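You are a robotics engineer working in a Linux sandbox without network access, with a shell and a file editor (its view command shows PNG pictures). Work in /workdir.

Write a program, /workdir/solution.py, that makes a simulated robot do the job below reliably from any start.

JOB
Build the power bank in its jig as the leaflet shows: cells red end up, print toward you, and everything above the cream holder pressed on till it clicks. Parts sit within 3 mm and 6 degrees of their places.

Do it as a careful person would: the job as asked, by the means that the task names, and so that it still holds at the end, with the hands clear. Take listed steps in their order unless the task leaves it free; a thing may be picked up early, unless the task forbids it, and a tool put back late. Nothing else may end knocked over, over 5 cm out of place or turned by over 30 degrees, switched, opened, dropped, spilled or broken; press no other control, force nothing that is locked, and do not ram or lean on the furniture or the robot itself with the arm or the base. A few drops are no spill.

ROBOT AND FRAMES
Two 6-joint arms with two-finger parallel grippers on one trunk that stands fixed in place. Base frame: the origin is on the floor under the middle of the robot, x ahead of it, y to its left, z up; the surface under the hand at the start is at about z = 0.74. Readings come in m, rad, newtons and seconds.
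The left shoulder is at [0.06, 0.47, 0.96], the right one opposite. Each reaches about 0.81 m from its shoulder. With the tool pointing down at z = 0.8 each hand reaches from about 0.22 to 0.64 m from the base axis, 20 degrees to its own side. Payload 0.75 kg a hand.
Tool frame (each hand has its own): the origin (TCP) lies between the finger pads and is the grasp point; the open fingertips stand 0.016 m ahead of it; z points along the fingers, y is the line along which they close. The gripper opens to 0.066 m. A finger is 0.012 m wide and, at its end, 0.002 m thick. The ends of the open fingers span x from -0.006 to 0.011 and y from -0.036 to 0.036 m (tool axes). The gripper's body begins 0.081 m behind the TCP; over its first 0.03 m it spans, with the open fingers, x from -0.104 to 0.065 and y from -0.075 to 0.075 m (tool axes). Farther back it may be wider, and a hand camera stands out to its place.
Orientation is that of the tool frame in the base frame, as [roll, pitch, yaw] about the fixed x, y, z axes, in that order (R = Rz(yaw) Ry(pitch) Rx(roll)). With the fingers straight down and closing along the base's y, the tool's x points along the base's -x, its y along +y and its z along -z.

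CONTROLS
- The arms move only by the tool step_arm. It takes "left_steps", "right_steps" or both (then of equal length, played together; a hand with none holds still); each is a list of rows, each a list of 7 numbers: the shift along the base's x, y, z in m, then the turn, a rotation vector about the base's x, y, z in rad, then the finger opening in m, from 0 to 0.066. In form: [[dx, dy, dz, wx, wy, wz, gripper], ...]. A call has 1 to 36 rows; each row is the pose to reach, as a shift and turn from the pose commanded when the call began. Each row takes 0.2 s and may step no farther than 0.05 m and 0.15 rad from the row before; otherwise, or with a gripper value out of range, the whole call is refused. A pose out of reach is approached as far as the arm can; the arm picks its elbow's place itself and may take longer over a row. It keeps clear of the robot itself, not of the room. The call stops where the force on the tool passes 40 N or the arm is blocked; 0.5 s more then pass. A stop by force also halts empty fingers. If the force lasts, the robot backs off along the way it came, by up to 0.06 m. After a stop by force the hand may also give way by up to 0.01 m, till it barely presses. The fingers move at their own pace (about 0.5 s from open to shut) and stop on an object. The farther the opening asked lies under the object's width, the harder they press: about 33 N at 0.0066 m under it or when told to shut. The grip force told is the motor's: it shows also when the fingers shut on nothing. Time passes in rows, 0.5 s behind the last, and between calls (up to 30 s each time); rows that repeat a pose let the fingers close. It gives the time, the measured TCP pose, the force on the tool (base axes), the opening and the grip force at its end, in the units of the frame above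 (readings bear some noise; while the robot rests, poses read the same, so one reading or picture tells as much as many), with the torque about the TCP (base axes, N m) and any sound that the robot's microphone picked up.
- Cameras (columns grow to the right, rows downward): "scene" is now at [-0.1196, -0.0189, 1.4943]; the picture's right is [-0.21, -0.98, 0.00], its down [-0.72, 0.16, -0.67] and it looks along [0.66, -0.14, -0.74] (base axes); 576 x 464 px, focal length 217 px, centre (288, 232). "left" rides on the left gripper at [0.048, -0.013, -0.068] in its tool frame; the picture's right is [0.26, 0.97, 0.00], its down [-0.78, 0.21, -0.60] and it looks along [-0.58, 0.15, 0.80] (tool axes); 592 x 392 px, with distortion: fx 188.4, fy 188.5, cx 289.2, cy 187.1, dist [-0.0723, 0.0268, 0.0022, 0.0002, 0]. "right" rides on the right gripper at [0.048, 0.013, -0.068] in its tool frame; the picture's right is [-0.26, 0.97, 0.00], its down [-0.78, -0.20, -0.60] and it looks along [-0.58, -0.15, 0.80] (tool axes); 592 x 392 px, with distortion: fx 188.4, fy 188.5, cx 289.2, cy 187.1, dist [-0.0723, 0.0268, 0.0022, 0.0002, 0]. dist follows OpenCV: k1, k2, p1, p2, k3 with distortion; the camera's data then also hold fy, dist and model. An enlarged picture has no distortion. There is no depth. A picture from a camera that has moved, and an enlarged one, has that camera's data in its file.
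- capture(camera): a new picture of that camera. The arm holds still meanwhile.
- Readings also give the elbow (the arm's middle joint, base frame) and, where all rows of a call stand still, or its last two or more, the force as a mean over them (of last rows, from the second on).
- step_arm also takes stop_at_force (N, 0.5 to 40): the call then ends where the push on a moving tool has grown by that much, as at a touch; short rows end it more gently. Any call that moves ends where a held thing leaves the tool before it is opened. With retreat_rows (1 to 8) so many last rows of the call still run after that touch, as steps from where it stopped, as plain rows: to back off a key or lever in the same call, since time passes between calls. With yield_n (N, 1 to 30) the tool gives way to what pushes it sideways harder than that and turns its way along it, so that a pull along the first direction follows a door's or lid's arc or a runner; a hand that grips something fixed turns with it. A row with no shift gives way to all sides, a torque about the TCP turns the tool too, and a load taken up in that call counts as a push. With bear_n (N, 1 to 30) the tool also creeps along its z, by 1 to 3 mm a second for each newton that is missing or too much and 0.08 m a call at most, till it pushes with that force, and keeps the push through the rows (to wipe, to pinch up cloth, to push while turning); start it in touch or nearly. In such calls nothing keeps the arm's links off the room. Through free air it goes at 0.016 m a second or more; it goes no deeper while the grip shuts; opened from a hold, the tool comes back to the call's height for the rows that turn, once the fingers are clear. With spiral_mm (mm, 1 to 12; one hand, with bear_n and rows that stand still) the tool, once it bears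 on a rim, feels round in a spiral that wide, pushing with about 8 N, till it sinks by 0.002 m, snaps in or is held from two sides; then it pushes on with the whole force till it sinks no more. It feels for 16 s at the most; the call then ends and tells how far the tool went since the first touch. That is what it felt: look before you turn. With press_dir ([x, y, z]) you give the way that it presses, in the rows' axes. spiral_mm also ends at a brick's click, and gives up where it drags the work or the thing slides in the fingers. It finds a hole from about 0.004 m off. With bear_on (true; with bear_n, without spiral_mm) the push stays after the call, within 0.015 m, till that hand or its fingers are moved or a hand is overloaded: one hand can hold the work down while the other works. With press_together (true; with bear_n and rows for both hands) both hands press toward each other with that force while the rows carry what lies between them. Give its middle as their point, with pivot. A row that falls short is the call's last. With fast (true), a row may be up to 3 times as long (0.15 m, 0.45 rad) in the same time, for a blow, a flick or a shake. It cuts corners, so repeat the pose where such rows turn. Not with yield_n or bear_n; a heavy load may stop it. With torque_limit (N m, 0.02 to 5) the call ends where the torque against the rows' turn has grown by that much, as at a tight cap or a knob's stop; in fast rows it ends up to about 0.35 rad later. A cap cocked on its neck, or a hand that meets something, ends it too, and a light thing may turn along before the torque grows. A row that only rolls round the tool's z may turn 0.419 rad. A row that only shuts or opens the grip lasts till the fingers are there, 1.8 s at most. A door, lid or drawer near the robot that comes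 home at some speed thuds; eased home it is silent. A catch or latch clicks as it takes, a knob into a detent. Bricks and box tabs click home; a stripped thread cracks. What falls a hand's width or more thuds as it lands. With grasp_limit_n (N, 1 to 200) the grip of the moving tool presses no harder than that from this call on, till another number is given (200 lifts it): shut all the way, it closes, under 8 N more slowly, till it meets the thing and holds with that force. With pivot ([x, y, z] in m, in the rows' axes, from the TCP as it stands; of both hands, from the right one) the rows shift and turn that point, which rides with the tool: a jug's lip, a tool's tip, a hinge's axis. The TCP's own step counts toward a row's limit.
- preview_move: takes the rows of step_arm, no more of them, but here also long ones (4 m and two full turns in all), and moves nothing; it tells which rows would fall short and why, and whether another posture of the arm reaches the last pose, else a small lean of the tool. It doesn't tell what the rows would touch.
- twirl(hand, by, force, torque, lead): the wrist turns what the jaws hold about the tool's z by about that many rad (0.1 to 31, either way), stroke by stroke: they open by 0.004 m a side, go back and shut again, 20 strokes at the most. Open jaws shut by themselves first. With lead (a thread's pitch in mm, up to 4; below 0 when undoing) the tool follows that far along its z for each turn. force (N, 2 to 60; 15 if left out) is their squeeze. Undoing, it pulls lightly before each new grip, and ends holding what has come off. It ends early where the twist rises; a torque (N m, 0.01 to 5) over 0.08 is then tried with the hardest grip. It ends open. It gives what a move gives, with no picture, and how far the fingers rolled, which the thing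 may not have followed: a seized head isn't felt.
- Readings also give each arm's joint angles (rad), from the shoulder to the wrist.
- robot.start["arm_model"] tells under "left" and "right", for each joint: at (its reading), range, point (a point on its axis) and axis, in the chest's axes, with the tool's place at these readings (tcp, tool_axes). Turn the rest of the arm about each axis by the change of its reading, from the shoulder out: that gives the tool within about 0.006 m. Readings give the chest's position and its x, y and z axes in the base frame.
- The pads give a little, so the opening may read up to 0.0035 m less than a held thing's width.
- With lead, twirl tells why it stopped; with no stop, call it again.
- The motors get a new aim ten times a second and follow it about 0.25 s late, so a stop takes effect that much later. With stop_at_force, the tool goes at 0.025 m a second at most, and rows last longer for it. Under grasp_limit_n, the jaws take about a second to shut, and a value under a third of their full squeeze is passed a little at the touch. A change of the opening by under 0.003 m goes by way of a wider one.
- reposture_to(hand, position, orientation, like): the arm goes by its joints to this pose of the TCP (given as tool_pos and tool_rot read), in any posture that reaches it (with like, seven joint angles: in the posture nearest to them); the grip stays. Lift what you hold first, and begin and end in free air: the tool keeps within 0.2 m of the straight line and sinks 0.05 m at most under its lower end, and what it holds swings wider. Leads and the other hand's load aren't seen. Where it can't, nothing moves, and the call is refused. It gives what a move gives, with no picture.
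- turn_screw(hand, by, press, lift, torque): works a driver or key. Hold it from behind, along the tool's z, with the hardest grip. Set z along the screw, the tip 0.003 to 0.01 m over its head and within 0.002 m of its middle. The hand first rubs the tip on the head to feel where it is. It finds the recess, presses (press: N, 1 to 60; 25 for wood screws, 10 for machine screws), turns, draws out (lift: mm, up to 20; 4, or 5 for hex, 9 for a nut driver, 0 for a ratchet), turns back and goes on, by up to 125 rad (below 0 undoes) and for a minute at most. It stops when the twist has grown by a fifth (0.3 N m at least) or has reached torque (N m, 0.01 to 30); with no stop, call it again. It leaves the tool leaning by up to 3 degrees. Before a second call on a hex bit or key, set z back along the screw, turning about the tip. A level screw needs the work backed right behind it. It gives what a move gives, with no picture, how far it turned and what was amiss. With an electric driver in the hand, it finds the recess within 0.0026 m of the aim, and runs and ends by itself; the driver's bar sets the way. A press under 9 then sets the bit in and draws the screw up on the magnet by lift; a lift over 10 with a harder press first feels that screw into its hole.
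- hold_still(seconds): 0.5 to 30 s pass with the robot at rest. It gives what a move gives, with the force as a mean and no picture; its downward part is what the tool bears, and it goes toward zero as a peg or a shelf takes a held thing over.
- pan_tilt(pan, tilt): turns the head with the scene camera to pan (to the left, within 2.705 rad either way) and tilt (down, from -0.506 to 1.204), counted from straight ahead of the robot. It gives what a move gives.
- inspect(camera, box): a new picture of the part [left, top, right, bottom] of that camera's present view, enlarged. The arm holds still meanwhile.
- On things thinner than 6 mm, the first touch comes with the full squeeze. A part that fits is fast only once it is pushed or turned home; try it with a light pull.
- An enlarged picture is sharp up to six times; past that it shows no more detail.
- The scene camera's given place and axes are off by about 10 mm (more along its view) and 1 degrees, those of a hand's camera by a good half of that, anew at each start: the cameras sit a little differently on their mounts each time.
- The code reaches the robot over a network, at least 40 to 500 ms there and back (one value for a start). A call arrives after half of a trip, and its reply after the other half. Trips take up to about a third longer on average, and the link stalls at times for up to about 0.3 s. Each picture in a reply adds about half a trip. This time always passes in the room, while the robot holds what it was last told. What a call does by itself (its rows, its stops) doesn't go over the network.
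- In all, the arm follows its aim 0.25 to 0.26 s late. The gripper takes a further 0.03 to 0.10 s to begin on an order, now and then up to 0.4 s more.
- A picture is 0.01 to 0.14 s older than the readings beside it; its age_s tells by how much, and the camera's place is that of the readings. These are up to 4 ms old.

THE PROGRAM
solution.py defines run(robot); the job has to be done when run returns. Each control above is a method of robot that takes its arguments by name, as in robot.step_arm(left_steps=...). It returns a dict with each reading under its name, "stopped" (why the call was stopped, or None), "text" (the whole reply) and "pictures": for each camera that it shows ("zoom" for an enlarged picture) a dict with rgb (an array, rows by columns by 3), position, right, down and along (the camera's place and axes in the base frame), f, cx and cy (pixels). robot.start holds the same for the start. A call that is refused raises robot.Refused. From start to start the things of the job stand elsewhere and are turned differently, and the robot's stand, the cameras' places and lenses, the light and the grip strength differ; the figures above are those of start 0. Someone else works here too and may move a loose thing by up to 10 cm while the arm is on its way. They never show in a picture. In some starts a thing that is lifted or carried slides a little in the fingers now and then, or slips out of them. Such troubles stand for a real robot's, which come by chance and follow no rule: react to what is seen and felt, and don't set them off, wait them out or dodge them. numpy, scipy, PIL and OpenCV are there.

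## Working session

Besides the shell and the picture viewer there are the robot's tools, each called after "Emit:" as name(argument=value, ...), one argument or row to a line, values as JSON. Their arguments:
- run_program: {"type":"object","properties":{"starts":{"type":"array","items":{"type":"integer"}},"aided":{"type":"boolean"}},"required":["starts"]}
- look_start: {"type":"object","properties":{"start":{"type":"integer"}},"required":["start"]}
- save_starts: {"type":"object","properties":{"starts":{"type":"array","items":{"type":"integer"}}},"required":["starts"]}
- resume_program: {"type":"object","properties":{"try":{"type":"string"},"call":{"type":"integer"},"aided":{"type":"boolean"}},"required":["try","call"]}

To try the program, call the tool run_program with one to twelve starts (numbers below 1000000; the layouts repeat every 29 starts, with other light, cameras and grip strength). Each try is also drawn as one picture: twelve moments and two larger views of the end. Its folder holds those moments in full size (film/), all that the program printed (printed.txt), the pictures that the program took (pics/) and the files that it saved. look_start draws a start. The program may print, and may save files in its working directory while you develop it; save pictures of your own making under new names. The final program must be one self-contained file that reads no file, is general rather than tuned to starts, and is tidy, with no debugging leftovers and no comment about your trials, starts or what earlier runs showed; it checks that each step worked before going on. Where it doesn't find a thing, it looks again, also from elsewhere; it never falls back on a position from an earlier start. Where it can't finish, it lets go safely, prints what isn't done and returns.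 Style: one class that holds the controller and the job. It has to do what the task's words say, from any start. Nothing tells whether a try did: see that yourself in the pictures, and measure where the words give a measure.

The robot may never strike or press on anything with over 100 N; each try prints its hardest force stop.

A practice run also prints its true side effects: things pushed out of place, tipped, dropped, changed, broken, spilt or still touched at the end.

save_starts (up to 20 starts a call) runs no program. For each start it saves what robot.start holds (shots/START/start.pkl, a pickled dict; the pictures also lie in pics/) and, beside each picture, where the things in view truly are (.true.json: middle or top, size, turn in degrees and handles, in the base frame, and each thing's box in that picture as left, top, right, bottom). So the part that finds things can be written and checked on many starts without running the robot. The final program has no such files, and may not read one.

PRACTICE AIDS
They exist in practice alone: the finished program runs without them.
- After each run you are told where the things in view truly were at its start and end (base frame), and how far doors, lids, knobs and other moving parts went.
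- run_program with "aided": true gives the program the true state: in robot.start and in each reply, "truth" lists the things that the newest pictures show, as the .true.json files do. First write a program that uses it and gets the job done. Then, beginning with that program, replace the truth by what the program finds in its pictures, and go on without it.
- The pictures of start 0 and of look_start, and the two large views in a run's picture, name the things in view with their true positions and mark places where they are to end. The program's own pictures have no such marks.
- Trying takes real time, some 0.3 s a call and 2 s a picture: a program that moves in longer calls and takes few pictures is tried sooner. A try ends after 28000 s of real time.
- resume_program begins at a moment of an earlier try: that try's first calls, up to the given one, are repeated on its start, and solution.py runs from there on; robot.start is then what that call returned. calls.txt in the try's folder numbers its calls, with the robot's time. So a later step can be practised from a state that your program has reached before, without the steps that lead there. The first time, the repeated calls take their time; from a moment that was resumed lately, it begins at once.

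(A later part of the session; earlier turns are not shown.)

```bash
cd /workdir/src; cat g_plan.py
```

```text
    # ------------------------------------------------------------ planning grasps
    # A part gets from grasp to grasp by being set down on the table or by being handed over.
    # Costs stand for risk; they are infinite for what can't be done.

    def reach_costs(self, arm, *tools):
        """The cost of passing through these tool poses, for both wrist postures."""
        joints = self.postures(arm, np.array(tools))
        room = np.where(np.abs(np.diff(joints, axis=0)).max((0, -1)) < 0.9, self.freedom(arm, joints).min(0), 0)
        return np.where(room > 0.1, (0.3 / np.maximum(room, 0.1)) ** 2, np.inf)

    def pick_costs(self, arm, tools, widths, room, solids):
        """The cost of coming to these tool poses and of lifting from them, and the opening to come with."""
        back = tools @ pose(at=-RUN_IN * Z)
        costs = self.reach_costs(arm, back, tools, shifted(tools, LIFT * Z)).min(-1)
        ok = np.flatnonzero(np.isfinite(costs) & (carry(tools, PALM_SHAPE.corners.reshape(-1, 3))[..., 2].min(1) > TABLE))
        run_in = np.minimum(*[hand_gaps(tools[ok] @ pose(at=-by * Z), widths[ok] + 2 * SPARES[1], solids) for by in (0.015, RUN_IN)])
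        ok, run_in = ok[run_in > -MM], run_in[run_in > -MM]
        openings = np.minimum(widths[ok] + 2 * SPARES[:, None], WIDEST)
        risks = np.array([gap_cost(np.minimum(hand_gaps(tools[ok], opening, solids), run_in)) + gap_cost(own[ok]) for opening, own in zip(openings, room)])
        total, best = np.full(len(tools), np.inf), widths.copy()
        total[ok], best[ok] = costs[ok] + risks.min(0), openings[risks.argmin(0), np.arange(len(ok))]
        return total, best

    def pick_table(self, arm, part, poses, solids):
        """pick_costs for the part at each of these poses, each of its like turns and each grasp."""
        tools = (poses[:, None] @ part.turns)[:, :, None] @ part.grasps
        repeats = len(poses) * len(part.turns)
        costs, openings = self.pick_costs(arm, tools.reshape(-1, 4, 4), np.tile(part.widths, repeats), np.tile(part.room, repeats), solids)
        return costs.reshape(tools.shape[:3]), openings.reshape(tools.shape[:3])

    @staticmethod
    def slope(arm, part):
        """The turn that makes the far corner of the part's foot its lowest."""
        return np.cross(Z, np.r_[part.slopes * np.sign(-arm.base[:2, 3]), 0])

    def seat_costs(self, arm, part, seat, grasps, widths, solids):
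        """The poses in which the part may enter its seat (turned alike, leaning), and their cost with each grasp."""
        leans = LEANS[(LEANS[:, 2] == 0) | (part is DISPLAY)] * [1, 1, arm.signs[0]]
        goals = (seat @ pose(turn(leans))[:, None] @ part.turns).reshape(-1, 4, 4)
        tools = (goals[:, None] @ grasps).reshape(-1, 4, 4)
        sloping = (nudged(goals, np.r_[(part.entries[0] + HOVER / 2) * Z, self.slope(arm, part)])[:, None] @ grasps).reshape(-1, 4, 4)
        costs = 3 * self.reach_costs(arm, shifted(tools, part.release.mean() * Z), sloping, shifted(sloping, -HOVER * Z)).min(-1)
        ok = np.flatnonzero(np.isfinite(costs))
        openings, high = np.tile(widths, len(goals))[ok] + 2 * SPARES[0], shifted(tools[ok], part.release[1] * Z)
        costs[ok] += gap_cost(np.minimum(*[hand_gaps(high @ pose(at=-by * Z), openings, solids) for by in (0, 0.012)]))
        costs[ok] += 0.15 * gap_cost(np.maximum(hand_gaps(tools[ok], openings, solids), 0)) + 1.5 * (1 - tools[ok, 2, 0])
        return goals, costs.reshape(len(goals), -1) + np.repeat(np.abs(leans) @ [40, 0, 100], len(part.turns))[:, None]

    @staticmethod
    def pass_costs(part, grasps, widths, taken):
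        """The cost of handing the part from these grasps to the part's grasp number taken, for each like turn."""
        tools = (inverse(part.turns @ part.grasps[taken])[:, None] @ grasps).reshape(-1, 4, 4)
        ok = np.flatnonzero(tools[:, 2, 2] < 0.35)
        taker = placed((fingers_shape(part.widths[taken] + 2 * SPARES[1]), EYE), (fingers_shape(part.widths[taken]), EYE), (PALM_SHAPE, EYE), (WRIST_SHAPE, EYE))
        costs = np.full(len(tools), np.inf)
        costs[ok] = 3 + 2 * gap_cost(np.minimum(*[hand_gaps(tools[ok], np.tile(widths, len(part.turns))[ok] + by, taker) for by in (0, 2 * SPARES[0])]) - MM)
        costs[ok] += 1 + tools[ok, 2, 2]
        return costs.reshape(len(part.turns), -1)

    def free_spot(self, part, arm=None):
        """A place on the table as far as may be from all things: between the arms, or out of the way before one of them."""
        spots = np.array([(x, y, 0) for x in np.arange(-0.12, 0.121, 0.02) for y in np.arange(-0.33, -0.245, 0.02)])
        spots[:, 0] += 0.3 * self.midline + 0.7 * arm.base[0, 3] if arm else self.midline
        things = np.array([carry(m, body.middle) for body, m in self.lying()] + [Z + Y])
        sizes = np.array([body.size.max() / 2 for body, _ in self.lying()] + [0])
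        clear = (np.linalg.norm(spots[:, None, :2] - things[:, :2], axis=2) - sizes).min(1) - part.size.max() / 2
        reach = np.max([np.linalg.norm(spots[:, :2] - each.base[:2, 3], axis=1) for each in ([arm] if arm else self.arms)], 0)
        return spots[np.argmax(np.minimum(clear, 0.04) + 0.3 * np.minimum(clear, 0.14) - 0.5 * np.abs(reach - np.clip(reach, 0.32, 0.53)) - 0.1 * np.abs(spots[:, 1] + 0.3))]

    @staticmethod
    def resting_places(part, spot, attitudes=None):
        """The part's poses on the table at a spot, in its safe attitudes unless others are given."""
        places = part.rests if attitudes is None else attitudes
        at = spot - carry(places, part.middle)
        at[:, 2] = TABLE - carry(places, part.points)[..., 2].min(1)
        return shifted(places, at)

    def rest_costs(self, arm, places, solids):
        """The poses from which the held thing may be let go onto these places, and their costs."""
        goals = (places[:, None] @ arm.held.part.turns).reshape(-1, 4, 4)
        tips = FINGER_SKIN[:, :3] + arm.grip_width / 2 * Y
        drops = np.maximum(TABLE - carry(goals @ arm.grasp, np.vstack([tips, tips * [1, -1, 1]]))[..., 2].min(1), 0)
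        goals, n = shifted(goals, np.outer(drops, Z)), len(goals)
        costs = self.pick_costs(arm, shifted(goals @ arm.grasp, MM * Z), np.full(n, arm.grip_width), np.tile(SPARES[:, None], n), solids)[0]
        return goals, costs + 2 * drops / MM

    def chart(self, thing, seat):
        """For each hand and grasp, what it still costs to get the thing to the seat."""
        part, solids = thing.part, self.obstacles(thing)
        places = self.resting_places(part, self.free_spot(part))
        rest = np.array([self.pick_table(arm, part, places, solids)[0].min(1) for arm in self.arms])
        values = np.array([self.seat_costs(arm, part, seat, part.grasps, part.widths, solids)[1].min(0) for arm in self.arms]) + part.costs
        for _ in range(3):
            from_rest = 3 + (rest + values[:, None]).min((0, 2))
            better = (rest + from_rest[:, None]).min(1)
            for giver in (0, 1):
                for taken in cheapest(values[1 - giver]):
                    if taken not in part.passes:
                        part.passes[taken] = self.pass_costs(part, part.grasps, part.widths, taken).min(0)
                    better[giver] = np.minimum(better[giver], part.passes[taken] + values[1 - giver, taken])
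            values = np.minimum(values, better + part.costs)
        return Record(seat=seat, solids=solids, values=values, places=places, from_rest=3 + (rest + values[:, None]).min((0, 2)))

    def eased_costs(self, arm, thing, grasps, rise, twist, lean):
        """pick_costs for a hand that is raised, and turned so that its fingers turn the thing as they close; with its poses."""
        part, tools, solids = thing.part, shifted(thing.pose @ grasps, rise * Z), self.obstacles(thing)
        widths, room = np.tile(part.widths, len(part.turns)), np.tile(part.room, len(part.turns))
        pivots, swings = pose(at=carry(tools, PAD)), pose(turn(twist * Z + lean * np.cross(tools[:, :3, 1], Z)))
        swings = pivots @ swings @ inverse(pivots)
        if twist or lean:
            widths = widths / np.cos(twist + lean) + 0.012 * np.tan(abs(twist + lean))
            costs, openings = self.pick_costs(arm, swings @ tools, widths, np.tile(SPARES[:, None], len(tools)), self.obstacles())
            costs += 12 * (widths > 0.5 * part.size.max()) * bool(twist)
            for i in np.flatnonzero(np.isfinite(costs)):
                costs[i] += gap_cost(distances(carry(swings[i] @ thing.pose, part.points) + 4 * MM * Z, solids).min())
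        else:
            costs, openings = self.pick_costs(arm, tools, widths, room, solids)
        costs[(np.abs(tools[:, 2, 1]) > 0.3) & bool(rise or twist or lean)] = np.inf
        return costs, openings, inverse(thing.pose) @ tools, inverse(thing.pose) @ swings @ tools

    def best_pick(self, thing, values):
        """The cheapest way to take up a thing that lies somewhere, given what each hand and grasp still cost after it."""
        part, best = thing.part, Record(cost=np.inf)
        grasps = (part.turns[:, None] @ part.grasps).reshape(-1, 4, 4)
        for rise, twist, lean, cost in EASINGS:
            for arm, value in zip(self.arms, values):
                if best.cost > value.min() + cost + 1 and not (twist and part.turns is ROUND):
                    costs, openings, held, aims = self.eased_costs(arm, thing, grasps, rise, twist, lean)
                    costs += cost + np.tile(value, len(part.turns)) + self.random.uniform(0, self.mishaps, costs.shape)
                    i = costs.argmin()
                    if costs[i] < best.cost:
                        best = Record(cost=costs[i], arm=arm, grasp=held[i], aim=aims[i], width=part.widths[i % len(part.widths)], opening=openings[i])
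        return best

    @staticmethod
    def shoves(thing):
        """The ways in which a lying thing can be shoved, straight or round by one end: its poses along each, and the track of the point that is pushed."""
        part, shares = thing.part, np.linspace(0, 1, 6)
        middle, length = carry(thing.pose, part.middle), thing.pose[:3, part.size.argmax()] * [1, 1, 0] * part.size.max()
        ways = [(pose(at=np.outer(shares, far * way)), middle) for way in ROUND[::2, :3, 0] for far in (0.025, 0.05, 0.08)]
        for end in (length, -length) * int(np.linalg.norm(length) > 0.05):
            for pivot, angles in ((pose(at=middle - 0.23 * end), (-55, -40, -25, 25, 40, 55)), (pose(at=middle + 0.12 * end), (-70, 70))):
                ways += [(pivot @ pose(turn(np.outer(shares, angle * DEG * Z))) @ inverse(pivot), middle + 0.42 * end) for angle in angles]
        return np.array([moves @ thing.pose for moves, _ in ways]), np.array([carry(moves, point) for moves, point in ways])

    def shove_costs(self, thing, paths, values):
        """The cost of what is in the way of these paths of a thing, and of taking it at their ends or else shoving it on."""
        part, ends = thing.part, paths[:, -1]
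        points = carry(paths[:, 1:], part.points) + 1.5 * MM * Z
        hindrances = placed((STATION if points[..., 2].min() < TABLE / 4 else FIXTURES, EYE), (WALLS, EYE), (BASE, EYE), *self.lying(thing))
        gaps = distances(points, hindrances).min(-1)
        outward = np.array([(carry(ends, part.middle) - arm.base[:3, 3]) * [1, 1, 0] for arm in self.arms])
        reach, across = np.linalg.norm(outward, axis=2), np.abs(np.cross(unit(outward), ends[:, :3, part.size.argmax()])[..., 2])
        later = values.min() + 30 + (np.abs(reach - np.clip(reach, 0.3, 0.55)) * (100 + 100 * across)).min(0) - 0.2 * gaps[:, -1] / MM
        costs = 8 * np.maximum(-gaps.min(1), 0) / MM
        free = cheapest(costs + later, 30000 // (len(part.turns) * len(part.grasps)))
        for arm, value in zip(self.arms, values):
            later[free] = np.minimum(later[free], (self.pick_table(arm, part, ends[free], self.obstacles(thing))[0].min(1) + value).min(1))
        return costs + later

    def best_stroke(self, arm, thing, track):
        """The tool poses with which the shut fingertips push a thing along a track, or drag it where they can't get behind it."""
        way, points, best = unit(track[1] - track[0]), carry(thing.pose, thing.part.points), Record(cost=np.inf)
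        others, solids, behind = self.obstacles(thing), self.obstacles(), track[0] - np.outer(np.arange(0, 0.1, MM), way)
        low, high = points[:, 2].min(), points[:, 2].max()
        inside = distances(behind + np.linspace(low - track[0, 2], high - track[0, 2], 8)[:, None, None] * Z, placed((thing.part.shape, thing.pose))).min(0) < MM
        back, tilt, bearing, roll = np.mgrid[-6:19:6, 15:66:5, -45:46:15, 0:360:90].reshape(4, -1)
        starts = (behind[np.flatnonzero(inside).max(initial=0)] - np.outer(back * MM, way)) * [1, 1, 0] + (low + 4 * MM) * Z
        tools = fingertip_poses(starts, np.arctan2(*(starts - arm.base[:3, 3]).T[1::-1]) + bearing * DEG, tilt * DEG, roll * DEG)[0]
        costs = self.reach_costs(arm, shifted(tools, (high - low + 0.01) * Z), tools, shifted(tools, track[-1] - track[0])).min(-1) + 0.03 * tilt + 4 * (back < 0)
        rises = np.arange(0, high - low + 2 * MM, 2 * MM)
        for i in cheapest(costs, 300):
            if costs[i] < best.cost:
                free = np.minimum.accumulate(hand_gaps(shifted(tools[i], np.outer(rises[::-1], Z)), 0, solids) > 0)
                rise = rises[-free.sum()]
                path = shifted(tools[i], np.vstack([np.zeros(3), track - track[0] + max(back[i], 0) * MM * way]) + rise * Z)
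                cost = costs[i] + 0.5 * gap_cost(hand_gaps(path, 0, others).min()) + 8 * rise / rises[-1]
                if free.any() and cost < best.cost:
                    best = Record(cost=cost, arm=arm, path=path, sink=min(rise, 9 * MM))
        return best

    def best_shove(self, thing, values):
        """The best stroke by which a thing gets to where it is easier to take."""
        paths, tracks = self.shoves(thing)
        costs, best = 4 + self.shove_costs(thing, paths, values) + self.random.uniform(0, 2 * self.mishaps, len(paths)), Record(cost=np.inf)
        for i in cheapest(costs):
            for arm in self.arms:
                if costs[i] < best.cost:
                    stroke = self.best_stroke(arm, thing, tracks[i])
                    stroke.cost, stroke.end = stroke.cost + costs[i], paths[i, -1]
                    best = min(best, stroke, key=lambda each: each.cost)
        return best

    def best_start(self, thing, chart):
        """The best first move with a lying thing: to pick it up or, where that is hard or has failed, to shove it."""
        options = [self.best_pick(thing, chart.values)]
        options[0].cost += 10 * self.fumbles
        if options[0].cost > chart.values.min() + (99 if self.on_stack(thing) else AWKWARD) and not self.lies_in(thing, chart.seat):
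            options.append(self.best_shove(thing, chart.values))
        return min(options, key=lambda option: option.cost)

    def best_move(self, arm, chart):
        """What best to do next with the thing that the arm holds: seat it, set it down or hand it over."""
        part, grasp, width = arm.held.part, arm.grasp[None], np.array([arm.grip_width])
        goals, costs = self.seat_costs(arm, part, chart.seat, grasp, width, chart.solids)
        options = [Record(cost=costs.min(), action="seat", goal=goals[costs.argmin()])]
        goals, costs = self.rest_costs(arm, chart.places, chart.solids)
        costs += chart.from_rest.repeat(len(part.turns))
        options.append(Record(cost=costs.min(), action="rest", goal=goals[costs.argmin()]))
        values = chart.values[int(arm is self.arms[0])]
        for taken in cheapest(values, 60):
            costs = self.pass_costs(part, grasp, width, taken)[:, 0] + values[taken] + self.random.uniform(0, self.mishaps)
            taking = part.turns[costs.argmin()] @ part.grasps[taken]
            options.append(Record(cost=costs.min(), action="pass", grasp=taking, aim=taking, width=part.widths[taken],
                                  opening=min(part.widths[taken] + 2 * SPARES[1], WIDEST)))
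        for option in sorted(options, key=lambda option: option.cost)[:12]:
            if option.action == "pass":
                option.goal = self.meeting(arm, option.grasp)
            if np.isfinite(option.cost) and option.goal is not None:
                return option
        raise Snag("there is no way on with the %s" % part.name)

    def meeting(self, giver, grasp):
        """A pose of the held thing, low over the table, at which both hands can hold it; None if there is none."""
        part, taker, solids = giver.held.part, self.other(giver), self.obstacles()
        poses = pose(Rotation.random(6000, rng=self.random).as_matrix())
        spots = self.free_spot(part) + self.random.uniform([-0.02, -0.01, 0.05], [0.02, 0.04, 0.24], (len(poses), 3))
        poses, costs = shifted(poses, spots - carry(poses, part.middle)), 12 * spots[:, 2]
        for arm, g in ((giver, giver.grasp), (taker, grasp)):
            tools = poses @ g
            joints = np.nan_to_num(self.postures(arm, tools))
            costs += (self.reach_costs(arm, tools, tools @ pose(at=-RUN_IN * Z)) + 0.08 * np.abs(joints - arm.joints).sum(-1)).min(-1)
            costs += 2 * np.maximum(tools[:, 2, 2], 0) + np.maximum(tools[:, 0, 2] * arm.signs[0], -0.3)
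            costs[carry(tools, PALM_SHAPE.corners.reshape(-1, 3))[..., 2].min(1) < TABLE + 0.015] = np.inf
        best = poses[cheapest(costs, 250)]
        if len(best):
            gaps = np.min([hand_gaps(best @ g @ pose(at=-by * Z), WIDEST, solids) for g in (giver.grasp, grasp) for by in (0, RUN_IN)]
                          + [distances(carry(best, part.points), solids).min(1)], 0)
            return next(iter(best[gaps > 0.015]), None)
        return None
```

```bash
cd /workdir/src; cat h_handle.py
```

```text
    # ------------------------------------------------------------ handling parts

    def come_to(self, arm, *tools):
        """Travels to the first of some tool poses, in the posture that serves best for all of them."""
        joints = self.postures(arm, tools[0])
        costs = self.reach_costs(arm, *tools) + 0.1 * np.nan_to_num(np.abs(joints - arm.joints).sum(1))
        if not np.isfinite(costs.min()):
            raise Snag("out of the %s arm's reach" % arm.name)
        self.travel(arm, joints[costs.argmin()])

    def clear_above(self, arm, tool, joints, least=0.0):
        """The lowest pose straight over a tool pose at which the hand and its load are clear of all things."""
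        tools = shifted(tool, np.outer(np.arange(least, 0.125, 0.005), Z))
        joints = self.posture_near(arm, tools, joints)
        reached = np.minimum.accumulate(leeway(joints)) > 0.05
        return tools[np.where(reached, np.minimum(self.arm_gaps(arm, np.nan_to_num(joints), self.obstacles()), 0.018), -1).argmax()]

    def come_over(self, arm, *tools):
        """Like come_to, but the last stretch between other things leads straight down."""
        above = self.clear_above(arm, tools[0], self.postures(arm, tools[0])[self.reach_costs(arm, *tools).argmin()])
        self.come_to(arm, above, *tools)
        if above[2, 3] > tools[0][2, 3]:
            self.glide(arm, tools[0], 6 * MM)

    def rise(self, arm, least):
        self.glide(arm, self.clear_above(arm, self.tool(arm), arm.joints, least))

    def find_in_hand(self, arm, swing=np.zeros(3)):
        """Measures how the held thing sits between the fingers, which may have failed to swing it round."""
        thing, tool = arm.held, self.tool(arm)
        cover = turned(spread([1.5 * MM, 0.4 * MM, 1.5 * MM], [0.05, 0.06, 0.03]), tool[:3, :3]) + spread(0.01 * np.linalg.norm(swing), 0)
        cover[3:, 3:] += 0.5 * np.outer(swing, swing)
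        pic = self.look_at(arm, thing)
        found = track(thing.part.shape, thing.pose, pic, about(cover, thing.pose, carry(tool, PAD)), ASTRAY)
        self.trace("in hand", found, thing.pose, tool)  #D
        if found.match > 0.4:
            self.put(thing, found.pose)
            self.face(thing, pic)

    def grasp(self, arm, thing, pick, doubt):
        """Comes up to a thing, takes aim by the hand's camera and closes the fingers on it."""
        body, back = thing.part.shape, pose(at=-RUN_IN * Z)
        grasp, width, opening = pick.aim, pick.width, pick.opening
        self.grip(arm, opening)
        self.come_to(arm, thing.pose @ grasp @ back, thing.pose @ grasp, shifted(thing.pose @ grasp, LIFT * Z))
        anchor, cover = thing.pose, about(doubt, thing.pose, carry(thing.pose, thing.part.middle))
        found = track(body, anchor, self.look_at(arm, thing), cover, SLID)
        self.trace("far", found, anchor)  #D
        if found.match < 0.5:
            raise Snag("the %s is not where it was" % thing.part.name)
        self.put(thing, found.pose)
        near = pose(at=-0.016 * Z)
        self.glide(arm, thing.pose @ grasp @ near)
        found = locate(body, thing.pose, self.look_at(arm, thing), found.cover + spread(0.3 * MM, 0.005))
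        self.trace("near", found, thing.pose)  #D
        self.put(thing, found.pose)
        self.settle(arm, thing.pose @ grasp @ near, 1.8 * MM, tries=2)
        self.glide(arm, thing.pose @ grasp, 4 * MM)
        self.settle(arm, thing.pose @ grasp, 1.4 * MM)
        self.trace("at", None, thing.pose @ grasp, self.tool(arm))  #D
        self.grip(arm, 0)
        print("   opening %.1f for %.1f" % (arm.opening / MM, width / MM))  #D
        if not width - max(4.5 * MM, 0.1 * width) < arm.opening < max(width + 2.5 * MM, opening - 2 * SPARES[2]):
            self.relax(arm)
            self.let_go(arm, opening)
            raise Snag("the fingers missed the %s" % thing.part.name)
        tool, aimed = self.tool(arm), thing.pose @ grasp
        centred = shifted(aimed @ inverse(pick.grasp), tool[:3, 1] * (tool[:3, 1] @ (tool[:3, 3] - aimed[:3, 3])))
        arm.held, arm.grasp, arm.grip_width = thing, inverse(centred) @ tool, width

    def let_go(self, arm, opening, away=RUN_IN):
        """Opens the fingers and draws them back."""
        tool, arm.held = self.tool(arm), None
        self.grip(arm, opening)
        self.glide(arm, tool @ pose(at=-away * Z))

    def pick_up(self, thing, pick):
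        self.park(self.other(pick.arm))
        self.fumbles += 1
        self.grasp(pick.arm, thing, pick, spread(2.5 * MM, 0.04))
        self.rise(pick.arm, LIFT)
        self.fumbles = 0
        self.find_in_hand(pick.arm, thing.pose[:3, :3] @ offset(pick.aim, pick.grasp)[3:])

    def set_down(self, arm, goal):
        thing, tool = arm.held, goal @ arm.grasp
        self.come_to(arm, shifted(tool, 0.025 * Z), tool)
        self.glide(arm, shifted(tool, 5 * MM * Z))
        self.settle(arm, shifted(tool, 5 * MM * Z), 2.5 * MM, tries=2)
        self.glide(arm, shifted(tool, -3 * MM * Z), 2 * MM, learn=False)
        self.trace("down", None, goal, thing.pose)  #D
        at = shifted(goal, (thing.pose[:3, 3] - goal[:3, 3]) * [1, 1, 0])
        self.let_go(arm, arm.grip_width + 2 * SPARES[2])
        thing.pose = at

    def rest(self, arm, aside=False):
        """Sets the held thing down in the safest way that there is."""
        part, solids = arm.held.part, self.obstacles()
        tilted = (pose(turn(15 * DEG * np.array([X, -X, Y, -Y])))[:, None] @ part.rests).reshape(-1, 4, 4)
        for attitudes in (part.rests, part.attitudes, tilted):
            for spot in (self.free_spot(part, each) for each in ((arm, None) if aside else (None, arm))):
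                goals, costs = self.rest_costs(arm, self.resting_places(part, spot, attitudes), solids)
                if np.isfinite(costs.min()):
                    return self.set_down(arm, goals[costs.argmin()])
        raise Snag("there is no place to set down the %s" % part.name)

    def shove(self, thing, stroke):
        """Moves a thing along with the shut fingertips."""
        arm, self.fumbles = stroke.arm, 0
        self.park(self.other(arm))
        self.grip(arm, 0)
        self.come_over(arm, shifted(stroke.path[0], 0.025 * Z), stroke.path[0], stroke.path[-1])
        found = locate(thing.part.shape, thing.pose, self.look_at(arm, thing), spread(2.5 * MM, 0.03))
        path = shifted(stroke.path, (carry(found.pose, thing.part.middle) - carry(thing.pose, thing.part.middle)) * [1, 1, 0])
        self.trace("shove", found, thing.pose)  #D
        self.glide(arm, shifted(path[0], 3 * MM * Z), 4 * MM)
        self.settle(arm, shifted(path[0], 3 * MM * Z), 1.5 * MM)
        thing.pose, joints = stroke.end, [arm.joints]
        for tool in shifted(path, -stroke.sink * Z):
            joints.extend(self.straight(arm, joints[-1], tool, 4 * MM))
        if leeway(np.array(joints)).min() > 0:
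            self.follow(arm, joints[1:], learn=False)
        self.trace("shoved", None, path[-1], self.tool(arm))  #D
        self.relax(arm)
        self.rise(arm, LIFT)

    def make_way(self, thing, seat, cost):
        """Sets aside a loose thing that makes another one hard to take or to seat; tells whether there was one."""
        ends = np.array([thing.pose[:3, 3], seat[:3, 3]])
        reaches = [(np.linalg.norm(each.pose[:3, 3] - ends, axis=1).min() - 2 * each.part.size.max(), each) for each in self.loose() if each is not thing]
        for _, blocker in sorted((pair for pair in reaches if pair[0] < 0.04), key=lambda pair: pair[0])[:4]:
            self.forget(blocker)
            eased = self.best_start(thing, self.chart(thing, seat)).cost
            self.things.append(blocker)
            if eased < cost - 10:
                part, solids = blocker.part, self.obstacles(blocker)
                values = [self.pick_table(arm, part, self.resting_places(part, self.free_spot(part, arm)), solids)[0].min((0, 1)) for arm in self.arms]
                pick = self.best_pick(blocker, values + part.costs)
                print("  blocker", part.name, "%.1f -> %.1f, %.1f" % (cost, eased, pick.cost))  #D
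                if pick.cost < cost - eased:
                    self.pick_up(blocker, pick)
                    self.rest(pick.arm, aside=True)
                    return True
        return False

    def hand_over(self, giver, pick):
        thing, taker = giver.held, self.other(giver)
        tool = pick.goal @ giver.grasp
        self.come_to(giver, tool, tool @ pose(at=-RUN_IN * Z))
        self.relax(giver)
        self.find_in_hand(giver)
        self.grasp(taker, thing, pick, spread(2.5 * MM, 0.03))
        giver.held = None
        self.let_go(giver, giver.grip_width + 2 * SPARES[1], 0.06)
        self.find_in_hand(taker)
        self.park(giver)

    def fetch(self, thing, seat):
        """Gets a thing into a hand in such a way that it can be seated; tells the hand and the pose to aim for."""
        chart = self.chart(thing, seat)
        print("  chart", chart.values.min(1).round(1))  #D
        for _ in range(8):
            arm = next((arm for arm in self.arms if arm.held), None)
            if arm is None:
                start = self.best_start(thing, chart)
                print("  start", round(start.cost, 1), *([] if start.cost > 1e9 else [start.arm.name, carry(start.grasp, PAD) * 1e3, start.width] if hasattr(start, "grasp") else ["SHOVE", start.arm.name, carry(start.path[[0, -1]], PAD).ravel() * 1e3, start.sink]))  #D
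                if start.cost > AWKWARD and self.make_way(thing, seat, start.cost):
                    chart = self.chart(thing, seat)
                elif not np.isfinite(start.cost):
                    raise Snag("there is no way to take the %s" % thing.part.name)
                elif hasattr(start, "grasp"):
                    self.pick_up(thing, start)
                else:
                    self.shove(thing, start)
                    raise Snag("the %s was hard to take and has been shoved aside" % thing.part.name)
                continue
            move = self.best_move(arm, chart)
            print("  move", arm.name, move.action, round(move.cost, 1))  #D
            if move.action == "seat":
                return arm, move.goal
            if move.action == "rest":
                self.set_down(arm, move.goal)
            else:
                self.hand_over(arm, move)
        raise Snag("the %s does not get into a fit grasp" % thing.part.name)

    # ------------------------------------------------------------ seating parts

    def stack(self, but=None):
        return joined((BASE, EYE), *[(thing.part.shape, thing.pose) for thing in self.things if thing.seated and thing is not but])

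    def on_stack(self, thing):
        """Whether a thing lies on what is in the jig."""
        return all(thing is not arm.held for arm in self.arms) and over_jig(thing.part, thing.pose)

    def watch(self, arm, target):
        """Sets a free hand's camera to look at a place on the jig from the side."""
        solids = self.obstacles(arm=arm)
        joints = np.vstack([self.vantages(arm, target, distance, (55 * DEG, 75 * DEG)) for distance in (0.17, 0.21, 0.26)])
        eyes = (self.tool(arm, joints) @ arm.eye)[:, :3, 3]
        upright = (self.tool(arm, joints) @ arm.eye)[:, 2, 1]
        costs = 20 * np.linalg.norm(eyes - target, axis=1) + 0.15 * np.abs(joints - arm.joints).sum(1) + upright + 2 * unit(eyes - target)[:, 0] * -arm.signs[0]
        joints = joints[np.argsort(costs)[:80]]
        free = self.arm_gaps(arm, joints, solids) > 0.014
        if free.any():
            self.travel(arm, joints[free.argmax()])
            self.relax(arm)

    def register(self, arm, thing, seat):
        """A picture of a thing at its seat, by which the arm's frame is also set right against the stack."""
        frame = np.vstack([carry(seat, thing.part.points), seat[:3, 3] + 0.035 * np.array([X, -X, Y, -Y])])
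        pic = self.look_at(arm, thing, frame)
        hiders, pic.blockers = pic.blockers, placed(*pic.hands, (thing.part.shape, thing.pose)).planes
        cover = about(spread(1.2 * MM, 0.005), EYE, seat[:3, 3])
        found = track(self.stack(thing), EYE, pic, cover, (2 * MM, 0.04))
        self.trace("stack " + arm.name, found, EYE, None, seat[:3, 3])  #D
        if found.match > 0.4 and found.seen > (25 if found.match > 0.6 else 40):
            arm.base, pic.pose, cover = inverse(found.pose) @ arm.base, inverse(found.pose) @ pic.pose, found.cover
            if arm.held:
                thing.pose = inverse(found.pose) @ thing.pose
        pic.blockers, pic.cover = hiders, cover + about(spread(0.1 * MM, 0.001), EYE, seat[:3, 3])
        return pic

    def measure(self, arms, thing, seat, cover, *doubts):
        """Measures a thing against the stack with the hands' cameras; tells how well the best picture matches."""
        best = 0
        for arm in arms:
            pic = self.register(arm, thing, seat)
            found = track(thing.part.shape, thing.pose, pic, cover, *doubts)
            self.trace("  thing", found, thing.pose)  #D
            best = max(best, found.match)
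            if found.match > 0.45:
                self.put(thing, found.pose)
                self.face(thing, pic)
                cover, doubts = found.cover, ()
        return best

    @staticmethod
    def bearings(arm):
        """The level directions outward from an arm to the jig, and across."""
        outward = unit(-arm.base[:3, 3] * [1, 1, 0])
        return np.array([outward, np.cross(Z, outward)])

    def tool_over(self, arm, goal, height, aside=(0, 0), sloping=1.0):
        """The tool's pose that has the held thing so high over its goal, and aside along the arm's bearings."""
        return nudged(goal, np.r_[aside @ self.bearings(arm) + height * Z, sloping * self.slope(arm, arm.held.part)]) @ arm.grasp

    def foot(self, arm, goal):
        """How far aside of its goal and how high over it the held thing is."""
        step = arm.held.pose[:3, 3] - goal[:3, 3]
        return self.bearings(arm) @ step, step[2]

    def clicked(self, thing):
        return thing.part.clicks and not self.owed

    def slide(self, arm, goal, entry, floor, aside):
        """Lands the held thing short of an opening, far corner first, and slides it outward till it drops in.

        Tells whether it went in, and the places that it swept."""
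        thing, part = arm.held, arm.held.part
        ready = self.tool_over(arm, goal, entry + 5 * MM, aside - [part.short, 0])
        self.glide(arm, ready, 4 * MM)
        for _ in range(3):
            miss = self.settle(arm, ready, [0.8 * MM, 0.8 * MM, 3 * MM], inverse(arm.grasp)[:3, 3], 3, part.size.max())
            if miss < 2.5:
                break
        before = self.foot(arm, goal)
        tools = [self.tool_over(arm, goal, entry - down * MM, [aside[0] - short * part.short, before[0][1]], sloping) for down, short, sloping in STROKE]
        reply = self.follow(arm, self.posture_near(arm, np.array(tools), arm.joints), learn=False)
        at, height = self.foot(arm, goal)
        print("   peck", self.robot.n, (aside * 1e3).round(1), round(miss, 1), (np.r_[before] * 1e3).round(1), (np.r_[at, height] * 1e3).round(1), (offset(goal, thing.pose)[3:] * 1e3).round(), reply[arm.name + "_force"])  #D
        if floor < height < entry - np.clip(0.3 * (entry - floor), 2.5 * MM, 5 * MM) and not self.clicked(thing):
            reply = self.glide(arm, self.tool_over(arm, goal, floor or -1.5 * MM, at / 2, 0), 2.5 * MM, learn=False)
            height = self.foot(arm, goal)[1]
            print("   sunk", (np.r_[self.foot(arm, goal)] * 1e3).round(1), (offset(goal, arm.held.pose)[3:] * 1e3).round(), reply[arm.name + "_force"])  #D
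        if self.clicked(thing) or height < min(max(floor + 4 * MM, entry - 7 * MM), max(entry - 2.5 * MM, floor)):
            return True, None
        self.glide(arm, self.tool_over(arm, goal, entry + 9 * MM, at), 5 * MM, learn=False)
        return False, np.linspace(before[0], at, 7)

    def jab(self, arm, goal, entry, floor, aside):
        """Lands the held thing right on a tight opening and bears down on it; tells the same as slide."""
        thing, foot = arm.held, inverse(arm.grasp)[:3, 3]
        self.alight(arm, self.tool_over(arm, goal, entry, aside), foot, 0.45 * MM, thing.part.size.max())
        self.bear_down(arm, foot, thing.part.force, lambda _: self.clicked(thing) or self.foot(arm, goal)[1] < floor)
        print("   jab", self.robot.n, (np.r_[self.foot(arm, goal)] * 1e3).round(1), (offset(goal, thing.pose)[3:] * 1e3).round())  #D
        if not self.clicked(thing):
            self.measure((arm, self.other(arm)), thing, goal, spread([0.5 * MM, 0.5 * MM, 2 * MM], 0.05), SLID)
        at, height = self.foot(arm, goal)
        if self.clicked(thing) or height < 3.3 * MM:
            return True, None
        self.glide(arm, self.tool_over(arm, goal, entry + 9 * MM, at), 3 * MM, learn=False)
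        return False, at[None]

    def enter(self, arm, goal, entry, floor):
        """Leads the held thing past a rim and down to a height, trying the likeliest places first."""
        thing, part, popped = arm.held, arm.held.part, self.popped
        spots = np.mgrid[-4:4.1:0.25, -3:3.1:0.25].reshape(2, -1).T * MM
        chances = 1 / (1 + np.square(spots / MM).sum(1)) ** 2
        viewers = [arm]
        for attempt in range(6 if part in (PLUG, BUTTON) else 12):
            if attempt == (0 if part in (PLUG, LID) else 3):
                self.watch(self.other(arm), goal[:3, 3] + (entry + 0.01) * Z)
                viewers.append(self.other(arm))
            if part is PLUG or attempt in (0, 1, 3, 6, 9):
                self.measure(viewers, thing, goal, about(spread(0.8 * MM, 0.015), thing.pose, carry(self.tool(arm), PAD)), SLID)
            if apart(part, thing.pose, goal) > np.pi / 2:
                raise Snag("the %s is held the wrong way round" % part.name)
            entered, tried = (self.jab if part is PLUG else self.slide)(arm, goal, entry, floor, spots[chances.argmax()])
            if entered:
                return
            if self.popped > popped:
                raise Snag("something came loose under the %s" % part.name)
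            chances *= 1 - 0.7 * np.exp(-np.square((spots - tried[:, None]) / (0.8 * MM)).sum(2).min(0))
        if part is BUTTON:
            self.put(thing, thing.pose @ part.twin)
        raise Snag("the %s does not enter its seat" % part.name)

    def insert(self, arm, goal):
        """Leads the held thing into its seat as far as there is room for the fingers, and lets it go."""
        thing, part, opening = arm.held, arm.held.part, arm.grip_width + 2 * SPARES[0]
        heights = np.linspace(*part.release, 9)
        gaps = hand_gaps(np.array([self.tool_over(arm, goal, height, sloping=0) for height in heights]), opening, self.obstacles())
        lowest = heights[np.argmax(gaps > min(0.5 * MM, gaps.max() - 0.1 * MM))]
        print("   lowest", lowest, (gaps * 1e3).round(1))  #D
        self.come_over(arm, self.tool_over(arm, goal, part.entries[0] + HOVER), self.tool_over(arm, goal, part.release.mean(), sloping=0))
        try:
            for entry, floor in zip(part.entries, [*part.entries[1:] + HOVER, lowest]):
                self.enter(arm, goal, entry, floor)
        except Snag:
            if not self.clicked(thing):
                raise
        self.let_go(arm, arm.opening + 3.3 * MM if gaps.max() < MM else opening, 0.03)

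    def press(self, arm, thing, point, boldness):
        """Presses on a point of a thing with the shut fingertips till no click is owed, unless the point is covered."""
        part, point = thing.part, carry(thing.pose, point)
        tilt, way, roll = np.mgrid[25:66:8, -40:41:10, 0:360:90].reshape(3, -1) * DEG
        tools, tips = fingertip_poses(point, way + np.arctan2(*(point - arm.base[:3, 3])[1::-1]), tilt, roll)
        costs = self.reach_costs(arm, shifted(tools, 0.015 * Z), shifted(tools, -4 * MM * Z)).min(-1) + 0.3 * (1 - np.cos(roll))
        costs += gap_cost(hand_gaps(shifted(tools, 4 * MM * Z), 0, self.obstacles(arm=arm))) + 2 * np.abs(tilt - part.slant)
        costs += self.random.uniform(0, 2 * (boldness - 1), len(costs))
        if np.isfinite(costs.min()):
            tool, tip = tools[costs.argmin()], tips[costs.argmin()]
            self.rise(arm, 0.015)
            self.grip(arm, 0)
            self.come_to(arm, shifted(tool, 0.015 * Z), tool)
            self.register(arm, thing, thing.pose)
            print("   press", part.name, (point * 1e3).round(), "tilt %.0f roll %.0f" % (tilt[costs.argmin()] / DEG, roll[costs.argmin()] / DEG))  #D
            self.alight(arm, tool, tip, 0.8 * MM)
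            self.bear_down(arm, tip, boldness * bearable(part, point), lambda share: share > part.firm and not self.owed)
            self.dip(arm, -0.02)

    @staticmethod
    def seat_near(thing, seat):
        """The seat, turned as the thing is."""
        like = seat @ thing.part.turns
        return like[np.linalg.norm(offset(like, thing.pose)[:, 3:], axis=1).argmin()]

    def lies_in(self, thing, seat):
        step = offset(self.seat_near(thing, seat), thing.pose)
        return np.linalg.norm(step[:2]) < 2.5 * MM and step[2] < thing.part.deepest and np.linalg.norm(step[3:5]) < 10 * DEG and abs(step[5]) < 20 * DEG

    def inspect_seat(self, arm, thing, seat):
        """Makes sure that a thing that was let go lies in its seat, and tells how high over it."""
        part, seat, clicked = thing.part, self.seat_near(thing, seat), self.clicked(thing)
        likely, fits = shifted(seat, np.clip(thing.pose[2, 3] - seat[2, 3], 0, 0.006) / 2 * Z * (not clicked)), []
        for viewer in (arm, self.other(arm)):
            thing.pose = likely
            if viewer is not arm:
                self.watch(viewer, carry(seat, part.middle))
            match = self.measure((viewer,), thing, seat, spread([0.7 * MM, 0.7 * MM, 3 * MM], 0.03), *[SLID] * (not clicked))
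            print("   seated %.2f" % match, (offset(seat, thing.pose) * 1e3).round(1))  #D
            if apart(part, thing.pose, seat) > np.pi / 2:
                raise Snag("the %s sits the wrong way round" % part.name)
            if clicked or match > 0.45 and self.lies_in(thing, seat):
                return thing.pose[2, 3] - seat[2, 3]
            fits.append((match, thing.pose))
        thing.pose = max(fits, key=lambda each: each[0])[1]
        raise Snag("the %s is not in its seat" % part.name)
```

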